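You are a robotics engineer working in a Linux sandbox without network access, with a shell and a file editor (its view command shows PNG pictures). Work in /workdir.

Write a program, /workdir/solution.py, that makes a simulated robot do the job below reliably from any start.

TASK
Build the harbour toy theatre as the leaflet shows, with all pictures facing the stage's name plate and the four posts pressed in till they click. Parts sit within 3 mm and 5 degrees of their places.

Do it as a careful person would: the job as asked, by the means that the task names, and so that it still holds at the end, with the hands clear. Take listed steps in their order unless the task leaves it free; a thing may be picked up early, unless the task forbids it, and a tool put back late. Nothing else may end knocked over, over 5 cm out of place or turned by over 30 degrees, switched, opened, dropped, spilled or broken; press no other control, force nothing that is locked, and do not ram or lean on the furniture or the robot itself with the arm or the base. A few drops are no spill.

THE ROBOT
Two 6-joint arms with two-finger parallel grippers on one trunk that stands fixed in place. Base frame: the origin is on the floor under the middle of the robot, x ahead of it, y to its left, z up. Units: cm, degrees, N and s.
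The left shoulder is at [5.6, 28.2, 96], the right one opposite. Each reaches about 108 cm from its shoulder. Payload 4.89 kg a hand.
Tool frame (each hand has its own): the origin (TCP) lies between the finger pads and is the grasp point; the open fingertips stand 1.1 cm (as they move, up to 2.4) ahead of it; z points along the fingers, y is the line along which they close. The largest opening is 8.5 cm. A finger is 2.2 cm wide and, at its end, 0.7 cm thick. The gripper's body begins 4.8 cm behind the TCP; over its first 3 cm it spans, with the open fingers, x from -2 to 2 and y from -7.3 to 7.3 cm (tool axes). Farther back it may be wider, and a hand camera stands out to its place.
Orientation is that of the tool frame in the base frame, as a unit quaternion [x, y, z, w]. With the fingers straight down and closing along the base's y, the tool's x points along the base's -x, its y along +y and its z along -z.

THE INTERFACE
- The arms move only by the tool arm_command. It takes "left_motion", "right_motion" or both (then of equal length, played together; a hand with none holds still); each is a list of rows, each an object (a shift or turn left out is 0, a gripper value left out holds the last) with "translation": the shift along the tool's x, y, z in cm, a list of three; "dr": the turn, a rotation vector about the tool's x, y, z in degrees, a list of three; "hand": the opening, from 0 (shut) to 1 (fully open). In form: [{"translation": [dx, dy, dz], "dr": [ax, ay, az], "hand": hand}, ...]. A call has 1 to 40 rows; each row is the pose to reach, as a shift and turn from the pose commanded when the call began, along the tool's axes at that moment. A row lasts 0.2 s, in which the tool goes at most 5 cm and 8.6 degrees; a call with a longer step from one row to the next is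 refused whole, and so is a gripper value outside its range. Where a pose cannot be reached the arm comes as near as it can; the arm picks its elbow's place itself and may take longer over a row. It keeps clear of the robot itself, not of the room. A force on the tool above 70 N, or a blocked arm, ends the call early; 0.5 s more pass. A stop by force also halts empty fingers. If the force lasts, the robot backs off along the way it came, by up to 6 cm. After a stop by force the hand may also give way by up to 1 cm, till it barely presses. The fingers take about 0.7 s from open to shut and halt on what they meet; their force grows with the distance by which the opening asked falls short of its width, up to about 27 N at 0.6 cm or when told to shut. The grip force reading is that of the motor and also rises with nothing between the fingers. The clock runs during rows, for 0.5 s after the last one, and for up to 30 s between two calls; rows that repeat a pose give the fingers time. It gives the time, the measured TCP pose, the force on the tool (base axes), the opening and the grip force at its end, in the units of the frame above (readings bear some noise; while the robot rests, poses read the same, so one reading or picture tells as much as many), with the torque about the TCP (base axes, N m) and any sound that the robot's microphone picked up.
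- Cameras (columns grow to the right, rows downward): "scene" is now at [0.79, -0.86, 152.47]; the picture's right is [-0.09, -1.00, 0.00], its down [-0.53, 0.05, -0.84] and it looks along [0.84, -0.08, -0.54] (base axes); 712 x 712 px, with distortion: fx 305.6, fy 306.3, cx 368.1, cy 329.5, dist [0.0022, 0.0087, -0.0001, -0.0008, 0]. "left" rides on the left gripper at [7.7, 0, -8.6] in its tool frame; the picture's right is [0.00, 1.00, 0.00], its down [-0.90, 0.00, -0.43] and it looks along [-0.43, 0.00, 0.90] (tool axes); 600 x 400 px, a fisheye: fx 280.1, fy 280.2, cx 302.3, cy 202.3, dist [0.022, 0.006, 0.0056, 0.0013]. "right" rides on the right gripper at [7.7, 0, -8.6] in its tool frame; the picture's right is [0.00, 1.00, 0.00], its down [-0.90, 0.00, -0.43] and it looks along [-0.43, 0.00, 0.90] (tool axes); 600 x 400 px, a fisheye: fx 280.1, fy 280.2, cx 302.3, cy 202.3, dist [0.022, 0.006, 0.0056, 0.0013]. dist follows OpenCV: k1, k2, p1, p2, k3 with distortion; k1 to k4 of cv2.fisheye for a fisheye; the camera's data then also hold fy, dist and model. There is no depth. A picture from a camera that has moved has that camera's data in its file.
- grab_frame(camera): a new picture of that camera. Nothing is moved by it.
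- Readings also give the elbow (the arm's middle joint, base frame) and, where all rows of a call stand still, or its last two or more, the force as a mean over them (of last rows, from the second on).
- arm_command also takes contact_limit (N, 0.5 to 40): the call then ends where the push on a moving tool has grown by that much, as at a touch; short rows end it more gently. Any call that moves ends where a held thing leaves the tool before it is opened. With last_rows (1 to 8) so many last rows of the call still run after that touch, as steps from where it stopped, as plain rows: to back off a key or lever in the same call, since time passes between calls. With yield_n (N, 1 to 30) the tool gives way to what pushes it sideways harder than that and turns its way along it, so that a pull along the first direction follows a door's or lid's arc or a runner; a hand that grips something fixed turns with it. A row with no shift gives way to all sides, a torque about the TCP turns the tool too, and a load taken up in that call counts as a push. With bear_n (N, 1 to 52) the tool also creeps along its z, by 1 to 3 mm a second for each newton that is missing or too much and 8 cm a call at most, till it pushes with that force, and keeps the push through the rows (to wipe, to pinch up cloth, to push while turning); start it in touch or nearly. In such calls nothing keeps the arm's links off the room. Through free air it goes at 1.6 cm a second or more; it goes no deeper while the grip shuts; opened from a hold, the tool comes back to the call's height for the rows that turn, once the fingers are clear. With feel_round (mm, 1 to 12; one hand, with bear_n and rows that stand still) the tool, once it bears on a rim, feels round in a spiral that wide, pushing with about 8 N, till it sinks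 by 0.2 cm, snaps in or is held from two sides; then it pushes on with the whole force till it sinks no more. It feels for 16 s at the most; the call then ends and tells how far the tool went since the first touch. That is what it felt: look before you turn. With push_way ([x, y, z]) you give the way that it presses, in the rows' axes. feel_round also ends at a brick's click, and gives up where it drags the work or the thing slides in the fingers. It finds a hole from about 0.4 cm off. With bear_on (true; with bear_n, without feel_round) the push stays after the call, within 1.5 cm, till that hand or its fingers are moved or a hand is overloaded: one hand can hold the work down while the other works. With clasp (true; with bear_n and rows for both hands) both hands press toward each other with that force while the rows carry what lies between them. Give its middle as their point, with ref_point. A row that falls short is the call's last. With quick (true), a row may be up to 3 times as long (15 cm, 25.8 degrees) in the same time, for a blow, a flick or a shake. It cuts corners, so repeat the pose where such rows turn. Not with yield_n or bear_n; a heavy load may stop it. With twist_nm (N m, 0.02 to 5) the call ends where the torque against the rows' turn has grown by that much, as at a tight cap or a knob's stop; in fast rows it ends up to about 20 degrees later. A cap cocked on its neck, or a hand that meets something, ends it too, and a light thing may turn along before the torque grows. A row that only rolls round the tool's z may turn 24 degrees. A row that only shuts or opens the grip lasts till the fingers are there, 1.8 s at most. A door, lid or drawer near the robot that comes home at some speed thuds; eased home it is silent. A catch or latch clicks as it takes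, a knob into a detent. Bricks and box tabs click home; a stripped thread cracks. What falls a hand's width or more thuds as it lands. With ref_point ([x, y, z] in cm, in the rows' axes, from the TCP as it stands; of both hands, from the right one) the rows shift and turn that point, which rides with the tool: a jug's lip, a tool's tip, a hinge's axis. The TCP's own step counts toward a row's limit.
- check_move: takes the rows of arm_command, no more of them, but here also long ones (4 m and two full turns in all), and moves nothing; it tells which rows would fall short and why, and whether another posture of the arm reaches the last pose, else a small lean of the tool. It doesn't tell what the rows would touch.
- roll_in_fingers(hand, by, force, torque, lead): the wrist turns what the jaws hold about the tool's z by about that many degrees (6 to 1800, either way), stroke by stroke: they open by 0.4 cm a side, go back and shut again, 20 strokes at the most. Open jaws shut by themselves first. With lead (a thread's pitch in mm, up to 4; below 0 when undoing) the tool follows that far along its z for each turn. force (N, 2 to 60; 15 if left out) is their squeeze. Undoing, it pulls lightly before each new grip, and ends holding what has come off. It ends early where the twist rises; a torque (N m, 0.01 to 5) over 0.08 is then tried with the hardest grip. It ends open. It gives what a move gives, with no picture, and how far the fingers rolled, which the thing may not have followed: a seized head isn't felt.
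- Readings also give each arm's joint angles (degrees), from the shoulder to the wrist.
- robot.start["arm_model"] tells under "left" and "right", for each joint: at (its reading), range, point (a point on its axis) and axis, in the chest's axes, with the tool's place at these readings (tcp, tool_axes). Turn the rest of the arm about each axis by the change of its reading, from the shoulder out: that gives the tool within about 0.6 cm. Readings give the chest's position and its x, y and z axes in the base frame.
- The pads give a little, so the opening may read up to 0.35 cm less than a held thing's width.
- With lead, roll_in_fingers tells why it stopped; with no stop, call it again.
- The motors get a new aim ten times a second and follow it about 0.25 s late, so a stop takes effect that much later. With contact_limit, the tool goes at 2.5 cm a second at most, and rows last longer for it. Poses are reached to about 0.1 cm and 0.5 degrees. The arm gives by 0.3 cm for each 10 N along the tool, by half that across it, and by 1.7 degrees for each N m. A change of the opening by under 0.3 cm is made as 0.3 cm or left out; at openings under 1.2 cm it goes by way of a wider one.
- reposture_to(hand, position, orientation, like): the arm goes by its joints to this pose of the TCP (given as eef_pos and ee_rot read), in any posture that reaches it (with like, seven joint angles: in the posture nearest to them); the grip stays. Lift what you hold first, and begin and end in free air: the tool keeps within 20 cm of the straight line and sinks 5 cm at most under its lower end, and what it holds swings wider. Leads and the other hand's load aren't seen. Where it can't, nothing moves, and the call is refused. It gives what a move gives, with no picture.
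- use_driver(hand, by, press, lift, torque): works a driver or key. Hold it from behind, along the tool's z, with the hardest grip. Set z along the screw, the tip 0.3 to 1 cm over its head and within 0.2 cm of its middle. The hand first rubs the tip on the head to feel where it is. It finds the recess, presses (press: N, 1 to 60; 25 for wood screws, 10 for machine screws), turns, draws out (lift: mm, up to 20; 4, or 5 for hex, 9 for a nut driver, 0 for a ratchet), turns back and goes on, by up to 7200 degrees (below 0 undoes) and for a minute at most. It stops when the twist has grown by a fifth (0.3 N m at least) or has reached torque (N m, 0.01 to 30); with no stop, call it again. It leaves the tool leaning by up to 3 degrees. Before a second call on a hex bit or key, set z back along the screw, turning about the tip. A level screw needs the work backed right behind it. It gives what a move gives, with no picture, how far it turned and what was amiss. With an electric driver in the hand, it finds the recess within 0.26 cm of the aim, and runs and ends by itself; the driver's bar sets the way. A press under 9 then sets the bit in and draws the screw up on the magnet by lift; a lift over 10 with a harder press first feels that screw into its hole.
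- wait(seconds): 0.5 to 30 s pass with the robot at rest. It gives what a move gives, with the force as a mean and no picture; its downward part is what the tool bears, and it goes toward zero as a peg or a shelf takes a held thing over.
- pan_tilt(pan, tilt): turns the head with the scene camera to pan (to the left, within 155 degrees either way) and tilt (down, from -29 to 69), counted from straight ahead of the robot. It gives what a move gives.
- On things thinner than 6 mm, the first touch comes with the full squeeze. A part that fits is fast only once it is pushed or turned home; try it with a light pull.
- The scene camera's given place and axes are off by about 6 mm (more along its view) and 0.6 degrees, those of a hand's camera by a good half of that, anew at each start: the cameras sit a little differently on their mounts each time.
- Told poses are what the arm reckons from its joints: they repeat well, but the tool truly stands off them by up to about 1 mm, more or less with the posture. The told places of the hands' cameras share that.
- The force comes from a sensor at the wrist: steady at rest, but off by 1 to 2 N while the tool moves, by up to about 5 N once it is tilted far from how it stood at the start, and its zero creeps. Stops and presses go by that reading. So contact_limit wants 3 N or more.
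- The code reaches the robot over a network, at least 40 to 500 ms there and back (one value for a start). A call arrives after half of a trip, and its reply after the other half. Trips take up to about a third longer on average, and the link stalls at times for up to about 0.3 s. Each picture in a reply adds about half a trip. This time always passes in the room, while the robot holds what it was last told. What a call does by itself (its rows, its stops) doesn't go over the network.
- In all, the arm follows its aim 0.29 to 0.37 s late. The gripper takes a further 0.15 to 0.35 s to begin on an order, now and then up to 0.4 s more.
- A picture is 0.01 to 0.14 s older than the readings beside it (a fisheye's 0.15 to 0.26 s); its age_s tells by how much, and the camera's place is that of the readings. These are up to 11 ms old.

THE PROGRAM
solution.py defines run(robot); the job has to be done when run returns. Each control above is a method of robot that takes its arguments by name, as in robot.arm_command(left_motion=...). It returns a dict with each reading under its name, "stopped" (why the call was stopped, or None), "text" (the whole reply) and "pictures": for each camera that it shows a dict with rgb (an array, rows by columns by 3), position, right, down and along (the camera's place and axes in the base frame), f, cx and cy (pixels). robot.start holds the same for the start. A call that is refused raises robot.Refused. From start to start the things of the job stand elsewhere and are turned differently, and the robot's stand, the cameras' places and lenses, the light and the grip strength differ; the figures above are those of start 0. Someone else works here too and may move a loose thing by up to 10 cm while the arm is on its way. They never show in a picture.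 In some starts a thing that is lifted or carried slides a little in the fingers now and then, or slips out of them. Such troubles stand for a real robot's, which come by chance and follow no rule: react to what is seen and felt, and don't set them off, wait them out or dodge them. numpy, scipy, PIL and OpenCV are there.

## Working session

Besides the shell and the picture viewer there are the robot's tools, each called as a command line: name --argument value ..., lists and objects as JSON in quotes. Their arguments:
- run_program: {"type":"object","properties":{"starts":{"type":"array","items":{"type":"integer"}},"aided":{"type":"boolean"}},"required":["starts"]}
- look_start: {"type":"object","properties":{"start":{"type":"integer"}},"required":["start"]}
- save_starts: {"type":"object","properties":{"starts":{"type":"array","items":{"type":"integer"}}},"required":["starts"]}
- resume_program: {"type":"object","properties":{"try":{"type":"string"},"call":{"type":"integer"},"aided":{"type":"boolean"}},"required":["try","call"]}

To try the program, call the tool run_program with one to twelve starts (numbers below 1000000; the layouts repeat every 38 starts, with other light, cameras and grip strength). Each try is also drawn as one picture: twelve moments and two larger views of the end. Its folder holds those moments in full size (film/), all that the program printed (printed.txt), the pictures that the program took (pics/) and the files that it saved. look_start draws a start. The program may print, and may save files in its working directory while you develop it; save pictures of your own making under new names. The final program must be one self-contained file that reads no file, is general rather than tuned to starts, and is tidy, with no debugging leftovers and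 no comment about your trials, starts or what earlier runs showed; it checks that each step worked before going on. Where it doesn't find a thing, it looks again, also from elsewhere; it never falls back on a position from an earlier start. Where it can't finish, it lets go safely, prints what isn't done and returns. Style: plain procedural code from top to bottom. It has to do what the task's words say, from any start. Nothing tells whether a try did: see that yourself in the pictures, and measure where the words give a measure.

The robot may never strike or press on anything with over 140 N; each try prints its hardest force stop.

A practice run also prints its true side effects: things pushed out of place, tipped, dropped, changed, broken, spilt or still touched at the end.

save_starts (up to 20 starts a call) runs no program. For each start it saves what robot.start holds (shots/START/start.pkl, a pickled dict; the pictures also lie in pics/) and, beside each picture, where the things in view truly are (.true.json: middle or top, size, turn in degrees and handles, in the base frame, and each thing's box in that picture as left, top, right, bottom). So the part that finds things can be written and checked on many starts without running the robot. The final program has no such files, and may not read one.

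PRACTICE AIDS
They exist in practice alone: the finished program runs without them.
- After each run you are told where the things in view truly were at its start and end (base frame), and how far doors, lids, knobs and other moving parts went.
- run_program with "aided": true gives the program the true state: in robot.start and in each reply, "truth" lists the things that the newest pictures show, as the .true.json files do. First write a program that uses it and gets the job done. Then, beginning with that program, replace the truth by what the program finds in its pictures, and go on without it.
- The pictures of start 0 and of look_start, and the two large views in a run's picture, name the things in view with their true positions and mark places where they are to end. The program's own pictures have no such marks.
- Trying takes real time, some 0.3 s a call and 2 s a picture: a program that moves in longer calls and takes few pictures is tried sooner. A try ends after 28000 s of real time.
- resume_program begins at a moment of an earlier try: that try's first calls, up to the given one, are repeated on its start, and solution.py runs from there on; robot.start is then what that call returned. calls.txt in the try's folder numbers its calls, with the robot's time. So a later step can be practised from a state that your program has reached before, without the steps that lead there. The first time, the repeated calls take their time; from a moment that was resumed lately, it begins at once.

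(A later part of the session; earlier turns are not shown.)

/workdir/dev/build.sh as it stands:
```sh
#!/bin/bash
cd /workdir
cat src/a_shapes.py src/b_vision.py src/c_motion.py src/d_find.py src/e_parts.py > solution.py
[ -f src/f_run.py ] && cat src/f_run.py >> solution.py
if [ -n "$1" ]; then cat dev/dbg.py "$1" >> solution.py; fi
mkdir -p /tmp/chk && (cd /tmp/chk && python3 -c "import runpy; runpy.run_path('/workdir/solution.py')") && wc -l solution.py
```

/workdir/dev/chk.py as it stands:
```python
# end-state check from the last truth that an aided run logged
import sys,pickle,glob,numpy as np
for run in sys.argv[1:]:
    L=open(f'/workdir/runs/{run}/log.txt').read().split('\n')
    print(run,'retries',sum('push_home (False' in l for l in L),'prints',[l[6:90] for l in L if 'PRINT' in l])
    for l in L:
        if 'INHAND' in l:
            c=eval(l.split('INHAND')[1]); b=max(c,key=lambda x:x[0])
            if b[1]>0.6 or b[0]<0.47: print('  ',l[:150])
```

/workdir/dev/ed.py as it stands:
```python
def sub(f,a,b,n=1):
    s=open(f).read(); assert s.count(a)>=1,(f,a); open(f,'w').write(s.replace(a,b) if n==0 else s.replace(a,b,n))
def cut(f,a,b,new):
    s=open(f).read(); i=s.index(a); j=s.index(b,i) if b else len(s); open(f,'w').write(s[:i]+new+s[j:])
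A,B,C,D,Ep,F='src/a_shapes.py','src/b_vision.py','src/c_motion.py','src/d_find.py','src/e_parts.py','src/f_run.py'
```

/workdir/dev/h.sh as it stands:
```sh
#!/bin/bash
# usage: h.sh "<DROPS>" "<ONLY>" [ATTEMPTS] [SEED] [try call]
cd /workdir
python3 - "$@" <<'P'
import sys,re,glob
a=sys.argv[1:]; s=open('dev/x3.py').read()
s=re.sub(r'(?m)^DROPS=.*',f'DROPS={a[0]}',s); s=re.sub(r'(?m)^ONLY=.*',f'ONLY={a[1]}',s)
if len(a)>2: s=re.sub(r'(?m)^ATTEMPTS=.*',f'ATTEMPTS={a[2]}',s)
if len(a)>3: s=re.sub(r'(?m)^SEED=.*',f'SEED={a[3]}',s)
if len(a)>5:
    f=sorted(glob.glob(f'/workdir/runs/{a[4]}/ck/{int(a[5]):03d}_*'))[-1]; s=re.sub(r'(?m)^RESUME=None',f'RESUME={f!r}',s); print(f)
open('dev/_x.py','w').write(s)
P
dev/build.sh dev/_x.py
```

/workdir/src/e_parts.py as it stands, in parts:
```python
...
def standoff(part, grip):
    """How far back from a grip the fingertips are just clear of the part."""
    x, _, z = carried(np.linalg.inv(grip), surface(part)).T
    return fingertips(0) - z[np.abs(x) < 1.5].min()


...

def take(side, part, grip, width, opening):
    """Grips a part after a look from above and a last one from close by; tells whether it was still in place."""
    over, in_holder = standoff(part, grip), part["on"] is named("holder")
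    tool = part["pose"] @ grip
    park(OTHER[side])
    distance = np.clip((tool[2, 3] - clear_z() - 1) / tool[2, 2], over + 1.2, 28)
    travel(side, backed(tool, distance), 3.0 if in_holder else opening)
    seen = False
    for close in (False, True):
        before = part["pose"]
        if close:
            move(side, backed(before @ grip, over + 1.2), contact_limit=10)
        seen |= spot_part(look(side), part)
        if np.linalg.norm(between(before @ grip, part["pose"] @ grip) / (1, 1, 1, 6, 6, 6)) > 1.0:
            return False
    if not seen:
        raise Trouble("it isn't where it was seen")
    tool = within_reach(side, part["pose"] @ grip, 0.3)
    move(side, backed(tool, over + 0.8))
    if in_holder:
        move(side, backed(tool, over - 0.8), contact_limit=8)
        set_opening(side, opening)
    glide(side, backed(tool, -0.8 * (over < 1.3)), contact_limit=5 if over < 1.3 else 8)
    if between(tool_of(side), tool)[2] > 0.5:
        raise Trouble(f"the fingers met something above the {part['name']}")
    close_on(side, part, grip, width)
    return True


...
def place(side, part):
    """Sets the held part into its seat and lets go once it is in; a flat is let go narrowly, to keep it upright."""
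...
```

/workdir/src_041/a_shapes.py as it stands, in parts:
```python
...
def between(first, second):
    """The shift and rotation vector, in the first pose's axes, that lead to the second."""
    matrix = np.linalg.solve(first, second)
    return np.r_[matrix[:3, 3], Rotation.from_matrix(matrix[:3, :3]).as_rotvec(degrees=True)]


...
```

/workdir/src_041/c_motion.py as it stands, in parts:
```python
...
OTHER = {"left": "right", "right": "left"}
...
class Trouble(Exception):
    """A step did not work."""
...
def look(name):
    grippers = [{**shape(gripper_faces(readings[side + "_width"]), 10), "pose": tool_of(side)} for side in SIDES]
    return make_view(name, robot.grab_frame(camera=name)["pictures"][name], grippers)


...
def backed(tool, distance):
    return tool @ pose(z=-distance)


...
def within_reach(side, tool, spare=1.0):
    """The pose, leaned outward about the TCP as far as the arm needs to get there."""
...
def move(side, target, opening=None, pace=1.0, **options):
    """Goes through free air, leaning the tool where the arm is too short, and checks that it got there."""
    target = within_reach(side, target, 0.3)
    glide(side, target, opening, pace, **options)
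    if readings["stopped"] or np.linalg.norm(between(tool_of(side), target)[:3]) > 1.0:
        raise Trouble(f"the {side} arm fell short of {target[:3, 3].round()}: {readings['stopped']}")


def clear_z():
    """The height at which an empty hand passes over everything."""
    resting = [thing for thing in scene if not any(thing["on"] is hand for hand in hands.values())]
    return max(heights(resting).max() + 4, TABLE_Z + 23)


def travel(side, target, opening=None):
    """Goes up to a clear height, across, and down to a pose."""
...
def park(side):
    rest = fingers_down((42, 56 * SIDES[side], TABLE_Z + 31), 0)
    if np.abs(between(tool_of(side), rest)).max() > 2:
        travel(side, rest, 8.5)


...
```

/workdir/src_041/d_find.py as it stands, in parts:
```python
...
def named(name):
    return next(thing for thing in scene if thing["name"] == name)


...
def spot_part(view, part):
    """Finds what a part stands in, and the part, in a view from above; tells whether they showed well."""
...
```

run_program --starts '[109,85,93]' --aided true

```text
start 109: the program ran to its end; ended at 1730 s after 582 calls; force stops 0; side effects: none; picture: runs/044_start109/film.png
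truly, at the start (base frame, cm): toy theatre stage middle [84.1, -6.6, 75.0], turned 86.0 degrees; low wave flat middle [80.2, 19.8, 76.8], turned -81.0 degrees; sailing boat flat middle [87.1, 20.9, 80.5], turned -81.0 degrees; high wave flat middle [76.7, 19.2, 78.0], turned -81.0 degrees; harbour houses flat middle [83.6, 20.4, 79.9], turned -81.0 degrees; lighthouse hill flat middle [90.5, 21.5, 81.7], turned -81.0 degrees; night sky flat middle [94.0, 22.1, 82.4], turned -81.0 degrees; blue side rail middle [81.9, -36.5, 74.8], turned -91.0 degrees; blue side rail middle [87.6, -38.6, 74.8], turned 87.0 degrees; plain back beam middle [91.9, -38.5, 74.8], turned -90.0 degrees; sunburst front beam middle [96.9, -38.5, 76.6], turned -90.0 degrees; red theatre post middle [76.5, -29.5, 83.7], turned -90.0 degrees; red theatre post middle [76.5, -35.5, 83.7], turned -90.0 degrees; red theatre post middle [76.5, -41.5, 83.7], turned -90.0 degrees; red theatre post middle [76.5, -47.5, 83.7], turned -90.0 degrees; theatre frame tray middle [86.5, -38.5, 74.8], turned -90.0 degrees
truly, at the end (base frame, cm): toy theatre stage middle [64.6, -2.0, 75.0], turned 86.0 degrees; low wave flat middle [69.9, -2.4, 77.0], turned 86.0 degrees; sailing boat flat middle [67.8, -2.3, 80.7], turned 86.0 degrees; high wave flat middle [65.7, -2.1, 78.2], turned 86.0 degrees; harbour houses flat middle [63.6, -2.0, 80.1], turned 86.0 degrees; lighthouse hill flat middle [61.5, -1.8, 81.9], turned 86.0 degrees; night sky flat middle [59.4, -1.6, 82.6], turned 86.0 degrees; blue side rail middle [63.9, -12.5, 91.5], turned -4.0 degrees; blue side rail middle [65.3, 8.5, 91.5], turned 176.0 degrees; plain back beam middle [58.8, -1.6, 92.4], turned -94.0 degrees; sunburst front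 beam middle [70.5, -2.4, 94.2], turned 86.0 degrees; red theatre post middle [59.5, 8.8, 84.1], turned -95.0 degrees; red theatre post middle [71.1, 8.1, 84.1], turned -93.0 degrees; red theatre post middle [58.1, -12.1, 84.1], turned 86.0 degrees; red theatre post middle [69.7, -12.9, 84.1], turned 86.0 degrees
plain beam: the plain beam isn't in the fingers.
[582] DONE

start 85: the program ran to its end; ended at 1577 s after 543 calls; force stops 0; side effects: none; picture: runs/044_start85/film.png
truly, at the start (base frame, cm): toy theatre stage middle [93.2, -2.1, 75.0], turned -89.0 degrees; low wave flat middle [80.6, 26.6, 76.8], turned -83.0 degrees; sailing boat flat middle [87.6, 27.5, 80.5], turned -83.0 degrees; high wave flat middle [77.1, 26.2, 78.0], turned -83.0 degrees; harbour houses flat middle [84.1, 27.1, 79.9], turned -83.0 degrees; lighthouse hill flat middle [91.0, 28.0, 81.7], turned -83.0 degrees; night sky flat middle [94.5, 28.4, 82.4], turned -83.0 degrees; blue side rail middle [81.3, -28.2, 74.8], turned -77.0 degrees; blue side rail middle [86.9, -35.5, 74.8], turned -89.0 degrees; plain back beam middle [91.9, -33.5, 74.8], turned -90.0 degrees; sunburst front beam middle [96.9, -33.5, 76.6], turned -90.0 degrees; red theatre post middle [76.5, -24.5, 83.7], turned -90.0 degrees; red theatre post middle [76.5, -30.5, 83.7], turned -90.0 degrees; red theatre post middle [76.5, -36.5, 83.7], turned -90.0 degrees; red theatre post middle [76.5, -42.5, 83.7], turned -90.0 degrees; scenery holder middle [85.8, 27.3, 74.9], turned -83.0 degrees
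truly, at the end (base frame, cm): toy theatre stage middle [64.6, -3.5, 75.0], turned -90.0 degrees; low wave flat middle [59.4, -3.5, 77.0], turned -90.0 degrees; sailing boat flat middle [61.5, -3.4, 80.7], turned -90.0 degrees; high wave flat middle [63.6, -3.5, 78.2], turned -90.0 degrees; harbour houses flat middle [65.7, -3.5, 80.1], turned -90.0 degrees; lighthouse hill flat middle [67.8, -3.6, 81.9], turned -90.0 degrees; night sky flat middle [69.9, -3.5, 82.6], turned -90.0 degrees; blue side rail middle [64.7, 7.0, 91.5], turned -1.0 degrees; blue side rail middle [64.5, -13.9, 91.5], turned 0.0 degrees; plain back beam middle [70.5, -3.6, 92.4], turned 90.0 degrees; sunburst front beam middle [58.8, -3.5, 94.2], turned -90.0 degrees; red theatre post middle [58.9, 7.0, 84.1], turned -91.0 degrees; red theatre post middle [70.5, 7.0, 84.1], turned -90.0 degrees; red theatre post middle [58.8, -14.0, 84.1], turned 73.0 degrees; red theatre post middle [70.4, -14.0, 84.1], turned 89.0 degrees
plain beam: the plain beam isn't in the fingers.
[543] DONE

start 93: the program ran to its end; ended at 1552 s after 530 calls; force stops 0; side effects: none; picture: runs/044_start93/film.png
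truly, at the start (base frame, cm): toy theatre stage middle [80.3, 4.5, 75.0], turned 171.0 degrees; low wave flat middle [79.5, 31.2, 76.8], turned -86.0 degrees; sailing boat flat middle [86.5, 31.6, 80.5], turned -86.0 degrees; high wave flat middle [76.0, 30.9, 78.0], turned -86.0 degrees; harbour houses flat middle [83.0, 31.4, 79.9], turned -86.0 degrees; lighthouse hill flat middle [90.0, 31.9, 81.7], turned -86.0 degrees; night sky flat middle [93.5, 32.1, 82.4], turned -86.0 degrees; blue side rail middle [81.8, -26.9, 74.8], turned -94.0 degrees; blue side rail middle [86.6, -31.2, 74.8], turned -92.0 degrees; plain back beam middle [91.7, -29.4, 74.8], turned -93.0 degrees; sunburst front beam middle [96.7, -29.7, 76.6], turned -93.0 degrees; red theatre post middle [76.7, -19.7, 83.7], turned -93.0 degrees; red theatre post middle [76.5, -25.7, 83.7], turned -93.0 degrees; red theatre post middle [76.2, -31.7, 83.7], turned -93.0 degrees; red theatre post middle [75.9, -37.7, 83.7], turned -93.0 degrees; scenery holder middle [84.8, 31.5, 74.9], turned -86.0 degrees
truly, at the end (base frame, cm): toy theatre stage middle [64.5, -1.7, 75.0], turned 171.0 degrees; low wave flat middle [65.3, 3.5, 77.0], turned 172.0 degrees; sailing boat flat middle [64.9, 1.5, 80.7], turned 171.0 degrees; high wave flat middle [64.7, -0.7, 78.2], turned 171.0 degrees; harbour houses flat middle [64.4, -2.7, 80.1], turned 171.0 degrees; lighthouse hill flat middle [64.0, -4.8, 81.9], turned 171.0 degrees; night sky flat middle [63.7, -6.9, 82.6], turned 171.0 degrees; blue side rail middle [74.9, -3.2, 91.5], turned 81.0 degrees; blue side rail middle [54.1, -0.2, 91.5], turned 81.0 degrees; plain back beam middle [63.7, -7.4, 92.4], turned -9.0 degrees; sunburst front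 beam middle [65.4, 4.1, 94.2], turned 172.0 degrees; red theatre post middle [55.0, 5.6, 84.1], turned -9.0 degrees; red theatre post middle [53.3, -5.9, 84.1], turned -9.0 degrees; red theatre post middle [75.8, 2.5, 84.1], turned 163.0 degrees; red theatre post middle [74.0, -9.0, 84.1], turned -9.0 degrees
[530] DONE
```

```bash
cd /workdir && python3 dev/chk.py 044_start109 044_start85 044_start93; for r in 044_start109 044_start85; do n=$(grep -n "PRINT Trouble with the plain" runs/$r/log.txt | head -1 | cut -d: -f1); head -$((n+1)) runs/$r/log.txt | grep -v "align\|search\|refit" | tail -11 | cut -c1-260; echo; done
```

```text
044_start109 retries 0 prints ["PRINT Trouble with the plain beam: the plain beam isn't in the fingers."]
044_start85 retries 0 prints ["PRINT Trouble with the plain beam: the plain beam isn't in the fingers."]
   [265] INHAND [(0.48, 0.5), (0.0, 0.0), (0.69, 1.0), (0.69, 1.0), (0.69, 1.0), (0.7, 1.0)]
044_start93 retries 0 prints []
[532] choose_grasp ('GRASP', 'plain beam', ('right', ([ -0. ,   0. ,   2.4, 180. ,   0. , 180. ]), (2.0, 3.4), 'tool', ([  91.6 ,  -38.34,   77.01,   90.02,    0.02, -179.89])))
[533] arm_command r {} [91.7, -38.24, 101.53] F [0.3, -0.81, -0.73] w 3.43    t 1576.5
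[534] spot_part ('SPOT', 'plain beam', True, ([ 91.87, -38.49,  75.06]), ([-89.93,  -0.  ,   0.07]), ([91.9, -38.5, 74.8], -90.0, 0, 'ERR', 0.26))
[535] TRUTHMOVE plain back beam [83.8, -37.0, 74.8] -98.0 0 by 8.2
[535] arm_command r {'contact_limit': 10} [91.81, -38.54, 79.13] F [-0.04, -0.93, -0.05] w 3.43    t 1589.1
[536] spot_part ('SPOT', 'plain beam', False, ([ 91.91, -38.49,  74.98]), ([-89.95,   0.15,   0.05]), ([83.8, -37.0, 74.8], -98.0, 0, 'ERR', 8.25))
[537] arm_command r {} [91.89, -38.54, 78.73] F [-0.19, -0.39, -0.21] w 3.43    t 1592.5
[538] arm_command r {'contact_limit': 5} [91.99, -38.5, 76.75] F [-0.2, -1.0, 0.7] w 3.47 stopped in row 3 (right hand): the force on the tool changed by as much as    t 1594.6
[539] arm_command r {} [91.99, -38.49, 76.87] F [0.13, -1.02, -0.22] w 0.0    t 1596.8
[539] PRINT Trouble with the plain beam: the plain beam isn't in the fingers.
[539] BEGIN let_go

[492] choose_grasp ('GRASP', 'plain beam', ('right', ([ -0. ,   0. ,   2.4, 180. ,   0. , 180. ]), (2.0, 3.4), 'tool', ([  91.71,  -33.55,   76.84,   89.85,    0.03, -179.92])))
[493] arm_command r {} [91.77, -33.47, 101.46] F [-0.46, -0.53, 0.68] w 3.39    t 1408.7
[494] spot_part ('SPOT', 'plain beam', True, ([ 91.89, -33.61,  74.99]), ([-90.04,   0.02,   0.04]), ([91.9, -33.5, 74.8], -90.0, 0, 'ERR', 0.23))
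[495] TRUTHMOVE plain back beam [83.3, -32.4, 74.8] -104.0 0 by 8.7
[495] arm_command r {'contact_limit': 10} [91.93, -33.6, 79.09] F [-0.15, -0.72, 0.69] w 3.39    t 1421.2
[496] spot_part ('SPOT', 'plain beam', False, ([ 91.92, -32.69,  75.03]), ([-90.04,   0.12,   0.15]), ([83.3, -32.4, 74.8], -104.0, 0, 'ERR', 8.63))
[497] arm_command r {} [91.92, -32.72, 78.71] F [-0.23, -1.06, 0.41] w 3.39    t 1424.5
[498] arm_command r {'contact_limit': 5} [91.92, -32.71, 76.73] F [-0.5, -0.6, 1.5] w 3.39 stopped in row 3 (right hand): the force on the tool changed by as much as    t 1426.5
[499] arm_command r {} [91.93, -32.7, 76.83] F [-0.31, -0.73, 0.27] w 0.0    t 1428.7
[499] PRINT Trouble with the plain beam: the plain beam isn't in the fingers.
[499] BEGIN let_go
```

```bash
cd /workdir && grep -h "SPOT.*False" runs/0[2-4]*/log.txt | sed -E "s/.*'SPOT', '([a-z 0-9]*)'.*'ERR', ([0-9.]*).*/\1 \2/" | sort | tr '\n' ';' | cut -c1-900; echo; grep -h "SPOT" runs/0[2-4]*/log.txt | wc -l; cat > /tmp/e4.py <<'E'
exec(open('dev/ed.py').read())
cut(Ep,'def take(','    if in_holder:','''def take(side, part, grip, width, opening):
    """Grips a part after looks from above, from close by and, in doubt, from above again; tells if it was in place."""
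    over, in_holder, tool = standoff(part, grip), part["on"] is named("holder"), part["pose"] @ grip
    far = np.clip((tool[2, 3] - clear_z() - 1) / tool[2, 2], over + 1.2, 28)
    park(OTHER[side])
    travel(side, backed(tool, far), 3.0 if in_holder else opening)
    for number, distance in enumerate((far, over + 1.2, far)):
        before = part["pose"]
        if number:
            move(side, backed(before @ grip, distance), contact_limit=10)
        seen = spot_part(look(side), part)
        if np.linalg.norm(between(before @ grip, part["pose"] @ grip) / (1, 1, 1, 6, 6, 6)) > 1.0:
            return False
        if seen and number:
            break
    else:
        raise Trouble("it isn't where it was seen")
    tool = within_reach(side, part["pose"] @ grip, 0.3)
    move(side, backed(tool, over + 0.8), contact_limit=10)
''')
E
python3 /tmp/e4.py; dev/build.sh;  awk 'length>120{print FILENAME": "FNR": "length}' src/*.py; grep -n "def take(" -A32 src/e_parts.py | tail -13
```

```text
[508] spot_part ('SPOT', 'sunburst beam', False, ([ 96.83, -33.09,  76.71]), ([-92.71,  -0.03,   0.01]), None);[513] spot_part ('SPOT', 'sunburst beam', False, ([ 96.81, -32.98,  76.69]), ([-92.78,  -0.02,   0.02]), None);[518] spot_part ('SPOT', 'sunburst beam', False, ([ 96.85, -33.  ,  76.72]), ([-92.79,  -0.02,  -0.01]), None);harbour houses 4.47;harbour houses 4.68;high wave 62.51;lighthouse hill 0.1;lighthouse hill 0.12;lighthouse hill 0.13;plain beam 8.09;plain beam 8.25;plain beam 8.56;plain beam 8.63;sailing boat 0.05;sailing boat 3.54;

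1018
1890 solution.py
147-        move(side, backed(tool, over - 0.8), contact_limit=8)
148-        set_opening(side, opening)
149-    glide(side, backed(tool, -0.8 * (over < 1.3)), contact_limit=5 if over < 1.3 else 8)
150-    if between(tool_of(side), tool)[2] > 0.5:
151-        raise Trouble(f"the fingers met something above the {part['name']}")
152-    close_on(side, part, grip, width)
153-    return True
154-
155-
156-def hindrance(part, shifts):
157-    """For each shift of a lying part, how much it would run into other things, and how much room it would end with."""
158-    own, others = carried(part["pose"], surface(part))[::3], obstacles(part, 45)
159-    walls = KDTree(np.r_[others[others[:, 2] > own[:, 2].min() + 0.25, :2], [(0, 0)]])
```

```bash
cd /workdir && cp -r src src_045 && dev/h.sh "{'*':1}" None 6 1
```

```text
2080 solution.py
```

run_program --starts '[111,112,113,114]' --aided true

```text
start 111: the program ran to its end; ended at 3511 s after 1194 calls; force stops 0; side effects: none; picture: runs/045_start111/film.png
truly, at the start (base frame, cm): toy theatre stage middle [77.0, -2.8, 75.0], turned 102.0 degrees; low wave flat middle [79.8, 26.8, 76.8], turned -100.0 degrees; sailing boat flat middle [86.7, 25.5, 80.5], turned -100.0 degrees; high wave flat middle [76.3, 27.4, 78.0], turned -100.0 degrees; harbour houses flat middle [83.2, 26.2, 79.9], turned -100.0 degrees; lighthouse hill flat middle [90.1, 24.9, 81.7], turned -100.0 degrees; night sky flat middle [93.5, 24.3, 82.4], turned -100.0 degrees; blue side rail middle [82.7, -34.3, 74.8], turned -95.0 degrees; blue side rail middle [86.9, -35.5, 74.8], turned -89.0 degrees; plain back beam middle [91.9, -33.5, 74.8], turned -90.0 degrees; sunburst front beam middle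 [96.9, -33.5, 76.6], turned -90.0 degrees; red theatre post middle [76.5, -24.5, 83.7], turned -90.0 degrees; red theatre post middle [76.5, -30.5, 83.7], turned -90.0 degrees; red theatre post middle [76.5, -36.5, 83.7], turned -90.0 degrees; red theatre post middle [76.5, -42.5, 83.7], turned -90.0 degrees; scenery holder middle [84.9, 25.8, 74.9], turned -100.0 degrees
truly, at the end (base frame, cm): toy theatre stage middle [65.3, -2.8, 75.0], turned 107.0 degrees; low wave flat middle [70.3, -1.3, 77.0], turned 107.0 degrees; sailing boat flat middle [68.3, -1.8, 80.7], turned 107.0 degrees; high wave flat middle [66.3, -2.4, 78.2], turned 107.0 degrees; harbour houses flat middle [64.3, -3.1, 80.1], turned 107.0 degrees; lighthouse hill flat middle [62.3, -3.7, 81.9], turned 107.0 degrees; night sky flat middle [60.3, -4.3, 82.6], turned 107.0 degrees; blue side rail middle [68.3, -12.8, 91.5], turned 17.0 degrees; blue side rail middle [62.2, 7.3, 91.5], turned -163.0 degrees; plain back beam middle [90.8, -33.5, 74.8], turned -89.0 degrees; sunburst front beam middle [49.4, -21.7, 74.4], turned 45.0 degrees; red theatre post middle [56.7, 5.6, 84.1], turned -78.0 degrees; red theatre post middle [67.8, 9.0, 84.1], turned -73.0 degrees; red theatre post middle [62.7, -14.5, 84.1], turned 96.0 degrees; red theatre post middle [73.8, -11.2, 84.1], turned -38.0 degrees
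low wave: the left arm fell short of [69. 33. 91.]: t
sailing boat: the left arm fell short of [ 75.  30. 1
high wave: the left arm fell short of [64. 26. 86.]: 
high wave: the fingers met something above the high w
high wave: the high wave doesn't go into its place.
harbour houses: the left arm fell short of [71. 26. 8
harbour houses: the fingers met something above the h
lighthouse hill: the left arm fell short of [ 79.  33
night sky: the left arm fell short of [81. 26. 94.]: 
post 1: the right arm fell short of [ 77. -24. 112.]:
post 2: the right arm fell short of [ 76. -30. 112.]:
post 3: the right arm fell short of [ 63. -15. 112.]:
post 4: the right arm fell short of [ 76. -42. 112.]:
post 4: the post 4 doesn't get over its place.
rail 1: the right arm fell short of [ 83. -34. 100.]:
rail 2: the right arm fell short of [ 87. -36. 100.]:
sunburst beam: the right arm fell short of [ 96. -34.
sunburst beam: the fingers don't feel the sunburst be
sunburst beam: the fingers don't feel the sunburst be
sunburst beam: the fingers met something above the su
sunburst beam: the fingers don't feel the sunburst be
sunburst beam: the sunburst beam isn't in the fingers
[1191] GAVE UP the sunburst beam can't be set in its place
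[1194] DONE

start 112: the program ran to its end; ended at 1299 s after 432 calls; force stops 0; side effects: none; picture: runs/045_start112/film.png
truly, at the start (base frame, cm): toy theatre stage middle [84.4, -0.4, 75.0], turned 149.0 degrees; low wave flat middle [80.0, 24.7, 76.8], turned -87.0 degrees; sailing boat flat middle [87.0, 25.1, 80.5], turned -87.0 degrees; high wave flat middle [76.5, 24.5, 78.0], turned -87.0 degrees; harbour houses flat middle [83.5, 24.9, 79.9], turned -87.0 degrees; lighthouse hill flat middle [90.4, 25.4, 81.7], turned -87.0 degrees; night sky flat middle [93.9, 25.6, 82.4], turned -87.0 degrees; blue side rail middle [81.9, -31.5, 74.8], turned -91.0 degrees; blue side rail middle [86.9, -35.5, 74.8], turned -89.0 degrees; plain back beam middle [91.9, -33.5, 74.8], turned -90.0 degrees; sunburst front beam middle [96.9, -33.5, 76.6], turned -90.0 degrees; red theatre post middle [76.5, -24.5, 83.7], turned -90.0 degrees; red theatre post middle [76.5, -30.5, 83.7], turned -90.0 degrees; red theatre post middle [76.5, -36.5, 83.7], turned -90.0 degrees; red theatre post middle [76.5, -42.5, 83.7], turned -90.0 degrees; theatre frame tray middle [86.5, -33.5, 74.8], turned -90.0 degrees
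truly, at the end (base frame, cm): toy theatre stage middle [64.5, -3.0, 75.0], turned 149.0 degrees; low wave flat middle [67.1, 1.5, 77.0], turned 149.0 degrees; sailing boat flat middle [66.0, -0.3, 80.7], turned 149.0 degrees; high wave flat middle [65.0, -2.1, 78.2], turned 149.0 degrees; harbour houses flat middle [63.9, -3.8, 80.1], turned 149.0 degrees; lighthouse hill flat middle [80.3, 25.1, 76.1], turned -84.0 degrees; night sky flat middle [93.9, 25.6, 82.4], turned -86.0 degrees; blue side rail middle [81.9, -31.5, 74.8], turned -91.0 degrees; blue side rail middle [86.9, -35.5, 74.8], turned -89.0 degrees; plain back beam middle [91.9, -33.5, 74.8], turned -90.0 degrees; sunburst front beam middle [96.9, -33.5, 76.6], turned -90.0 degrees; red theatre post middle [76.5, -24.5, 83.7], turned -90.0 degrees; red theatre post middle [76.5, -30.5, 83.7], turned -90.0 degrees; red theatre post middle [76.5, -36.5, 83.7], turned -90.0 degrees; red theatre post middle [76.5, -42.5, 83.7], turned -90.0 degrees
low wave: the left arm fell short of [80. 29. 91.]: t
sailing boat: the left arm fell short of [ 75.  27. 1
high wave: the left arm fell short of [65. 20. 86.]: 
harbour houses: the left arm fell short of [72. 22. 9
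lighthouse hill: the left arm fell short of [78. 30. 
lighthouse hill: the lighthouse hill isn't to be foun
lighthouse hill: the lighthouse hill isn't to be foun
lighthouse hill: the lighthouse hill isn't to be foun
lighthouse hill: the lighthouse hill isn't to be foun
lighthouse hill: the lighthouse hill isn't to be foun
[431] GAVE UP the lighthouse hill can't be set in its place
[432] DONE

start 113: the program ran to its end; ended at 3206 s after 1048 calls; force stops 0; side effects: none; picture: runs/045_start113/film.png
truly, at the start (base frame, cm): toy theatre stage middle [85.1, -6.0, 75.0], turned -27.0 degrees; low wave flat middle [80.0, 20.1, 76.8], turned -86.0 degrees; sailing boat flat middle [87.0, 20.6, 80.5], turned -86.0 degrees; high wave flat middle [76.5, 19.9, 78.0], turned -86.0 degrees; harbour houses flat middle [83.5, 20.3, 79.9], turned -86.0 degrees; lighthouse hill flat middle [90.5, 20.8, 81.7], turned -86.0 degrees; night sky flat middle [94.0, 21.0, 82.4], turned -86.0 degrees; blue side rail middle [81.1, -32.3, 74.8], turned 90.0 degrees; blue side rail middle [86.9, -40.5, 74.8], turned -89.0 degrees; plain back beam middle [91.9, -38.5, 74.8], turned -90.0 degrees; sunburst front beam middle [96.9, -38.5, 76.6], turned -90.0 degrees; red theatre post middle [76.5, -29.5, 83.7], turned -90.0 degrees; red theatre post middle [76.5, -35.5, 83.7], turned -90.0 degrees; red theatre post middle [76.5, -41.5, 83.7], turned -90.0 degrees; red theatre post middle [76.5, -47.5, 83.7], turned -90.0 degrees; scenery holder middle [85.3, 20.5, 74.9], turned -86.0 degrees
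truly, at the end (base frame, cm): toy theatre stage middle [64.1, -3.4, 75.0], turned -27.0 degrees; low wave flat middle [61.7, -8.1, 77.0], turned -27.0 degrees; sailing boat flat middle [62.7, -6.2, 80.7], turned -28.0 degrees; high wave flat middle [63.6, -4.4, 78.2], turned -27.0 degrees; harbour houses flat middle [64.6, -2.5, 80.1], turned -27.0 degrees; lighthouse hill flat middle [65.6, -0.6, 81.9], turned -28.0 degrees; night sky flat middle [66.5, 1.2, 82.6], turned -27.0 degrees; blue side rail middle [54.8, 1.4, 91.5], turned -117.0 degrees; blue side rail middle [73.4, -8.2, 91.5], turned -117.0 degrees; plain back beam middle [66.8, 1.7, 92.4], turned -28.0 degrees; sunburst front beam middle [61.5, -8.6, 94.2], turned -27.0 degrees; red theatre post middle [57.5, 6.6, 84.1], turned -40.0 degrees; red theatre post middle [52.1, -3.7, 84.1], turned -35.0 degrees; red theatre post middle [76.1, -3.1, 84.1], turned 71.0 degrees; red theatre post middle [70.7, -13.4, 84.1], turned -142.0 degrees
low wave: the left arm fell short of [80. 24. 91.]: t
sailing boat: the left arm fell short of [ 87.  23. 1
high wave: the left arm fell short of [65. 15. 86.]: 
harbour houses: the left arm fell short of [71. 17. 8
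harbour houses: the harbour houses isn't in the finge
lighthouse hill: the left arm fell short of [ 76.  26
lighthouse hill: the lighthouse hill isn't in the fin
night sky: the left arm fell short of [81. 21. 94.]: 
post 1: the right arm fell short of [ 76. -29. 112.]:
post 2: the right arm fell short of [ 76. -35. 112.]:
post 3: the right arm fell short of [ 76. -41. 112.]:
post 4: the right arm fell short of [ 71. -13. 112.]:
rail 1: the right arm fell short of [ 81. -33. 100.]:
rail 2: the right arm fell short of [ 87. -41. 100.]:
sunburst beam: the right arm fell short of [ 61.  -9.
plain beam: the right arm fell short of [ 67.   2. 10
[1048] DONE

start 114: the program ran to its end; ended at 789 s after 267 calls; force stops 0; side effects: none; picture: runs/045_start114/film.png
truly, at the start (base frame, cm): toy theatre stage middle [79.5, 1.3, 75.0], turned 172.0 degrees; low wave flat middle [80.9, 27.5, 76.8], turned -74.0 degrees; sailing boat flat middle [87.6, 29.4, 80.5], turned -74.0 degrees; high wave flat middle [77.5, 26.5, 78.0], turned -74.0 degrees; harbour houses flat middle [84.2, 28.5, 79.9], turned -74.0 degrees; lighthouse hill flat middle [91.0, 30.4, 81.7], turned -74.0 degrees; night sky flat middle [94.3, 31.4, 82.4], turned -74.0 degrees; blue side rail middle [81.9, -31.5, 74.8], turned -91.0 degrees; blue side rail middle [86.9, -35.5, 74.8], turned -89.0 degrees; plain back beam middle [91.9, -33.5, 74.8], turned -90.0 degrees; sunburst front beam middle [96.9, -33.5, 76.6], turned -90.0 degrees; red theatre post middle [76.5, -24.5, 83.7], turned -90.0 degrees; red theatre post middle [76.5, -30.5, 83.7], turned -90.0 degrees; red theatre post middle [76.5, -36.5, 83.7], turned -90.0 degrees; red theatre post middle [76.5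, -42.5, 83.7], turned -90.0 degrees
truly, at the end (base frame, cm): toy theatre stage middle [64.6, -2.8, 75.0], turned 171.0 degrees; low wave flat middle [65.4, 2.4, 77.0], turned 171.0 degrees; sailing boat flat middle [85.0, 28.7, 81.4], turned -66.0 degrees; high wave flat middle [77.5, 26.5, 78.0], turned -74.0 degrees; harbour houses flat middle [84.0, 28.4, 80.0], turned -74.0 degrees; lighthouse hill flat middle [90.9, 30.4, 81.7], turned -74.0 degrees; night sky flat middle [94.3, 31.4, 82.4], turned -74.0 degrees; blue side rail middle [81.9, -31.5, 74.8], turned -91.0 degrees; blue side rail middle [86.9, -35.5, 74.8], turned -89.0 degrees; plain back beam middle [91.9, -33.5, 74.8], turned -90.0 degrees; sunburst front beam middle [96.9, -33.5, 76.6], turned -90.0 degrees; red theatre post middle [76.5, -24.5, 83.7], turned -90.0 degrees; red theatre post middle [76.5, -30.5, 83.7], turned -90.0 degrees; red theatre post middle [76.5, -36.5, 83.7], turned -90.0 degrees; red theatre post middle [76.5, -42.5, 83.7], turned -90.0 degrees
low wave: the left arm fell short of [70.  2. 91.]: t
sailing boat: the left arm fell short of [ 75.  29. 1
sailing boat: the sailing boat isn't to be found.
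sailing boat: the fingers met something above the sai
sailing boat: the sailing boat isn't to be found.
sailing boat: the sailing boat isn't to be found.
sailing boat: the sailing boat isn't to be found.
[266] GAVE UP the sailing boat can't be set in its place
[267] DONE
```

```bash
cd /workdir; ls; wc -l src/*; cat dev/build.sh; ls runs | tail -20
```

```text
__pycache__
dev
pics
runs
shots
solution.py
src
src_019
src_021
src_024
src_038
src_041
src_045
start0
  260 src/a_shapes.py
  426 src/b_vision.py
  159 src/c_motion.py
  395 src/d_find.py
  585 src/e_parts.py
   65 src/f_run.py
 1890 total
#!/bin/bash
cd /workdir
cat src/a_shapes.py src/b_vision.py src/c_motion.py src/d_find.py src/e_parts.py > solution.py
[ -f src/f_run.py ] && cat src/f_run.py >> solution.py
if [ -n "$1" ]; then cat dev/dbg.py "$1" >> solution.py; fi
mkdir -p /tmp/chk && (cd /tmp/chk && python3 -c "import runpy; runpy.run_path('/workdir/solution.py')") && wc -l solution.py
041_start101
041_start102
041_start103
041_start104
041_start105
041_start106
041_start107
041_start108
041_start109
041_start110
042_start109
043_start109
043_start147
044_start109
044_start85
044_start93
045_start111
045_start112
045_start113
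045_start114
```

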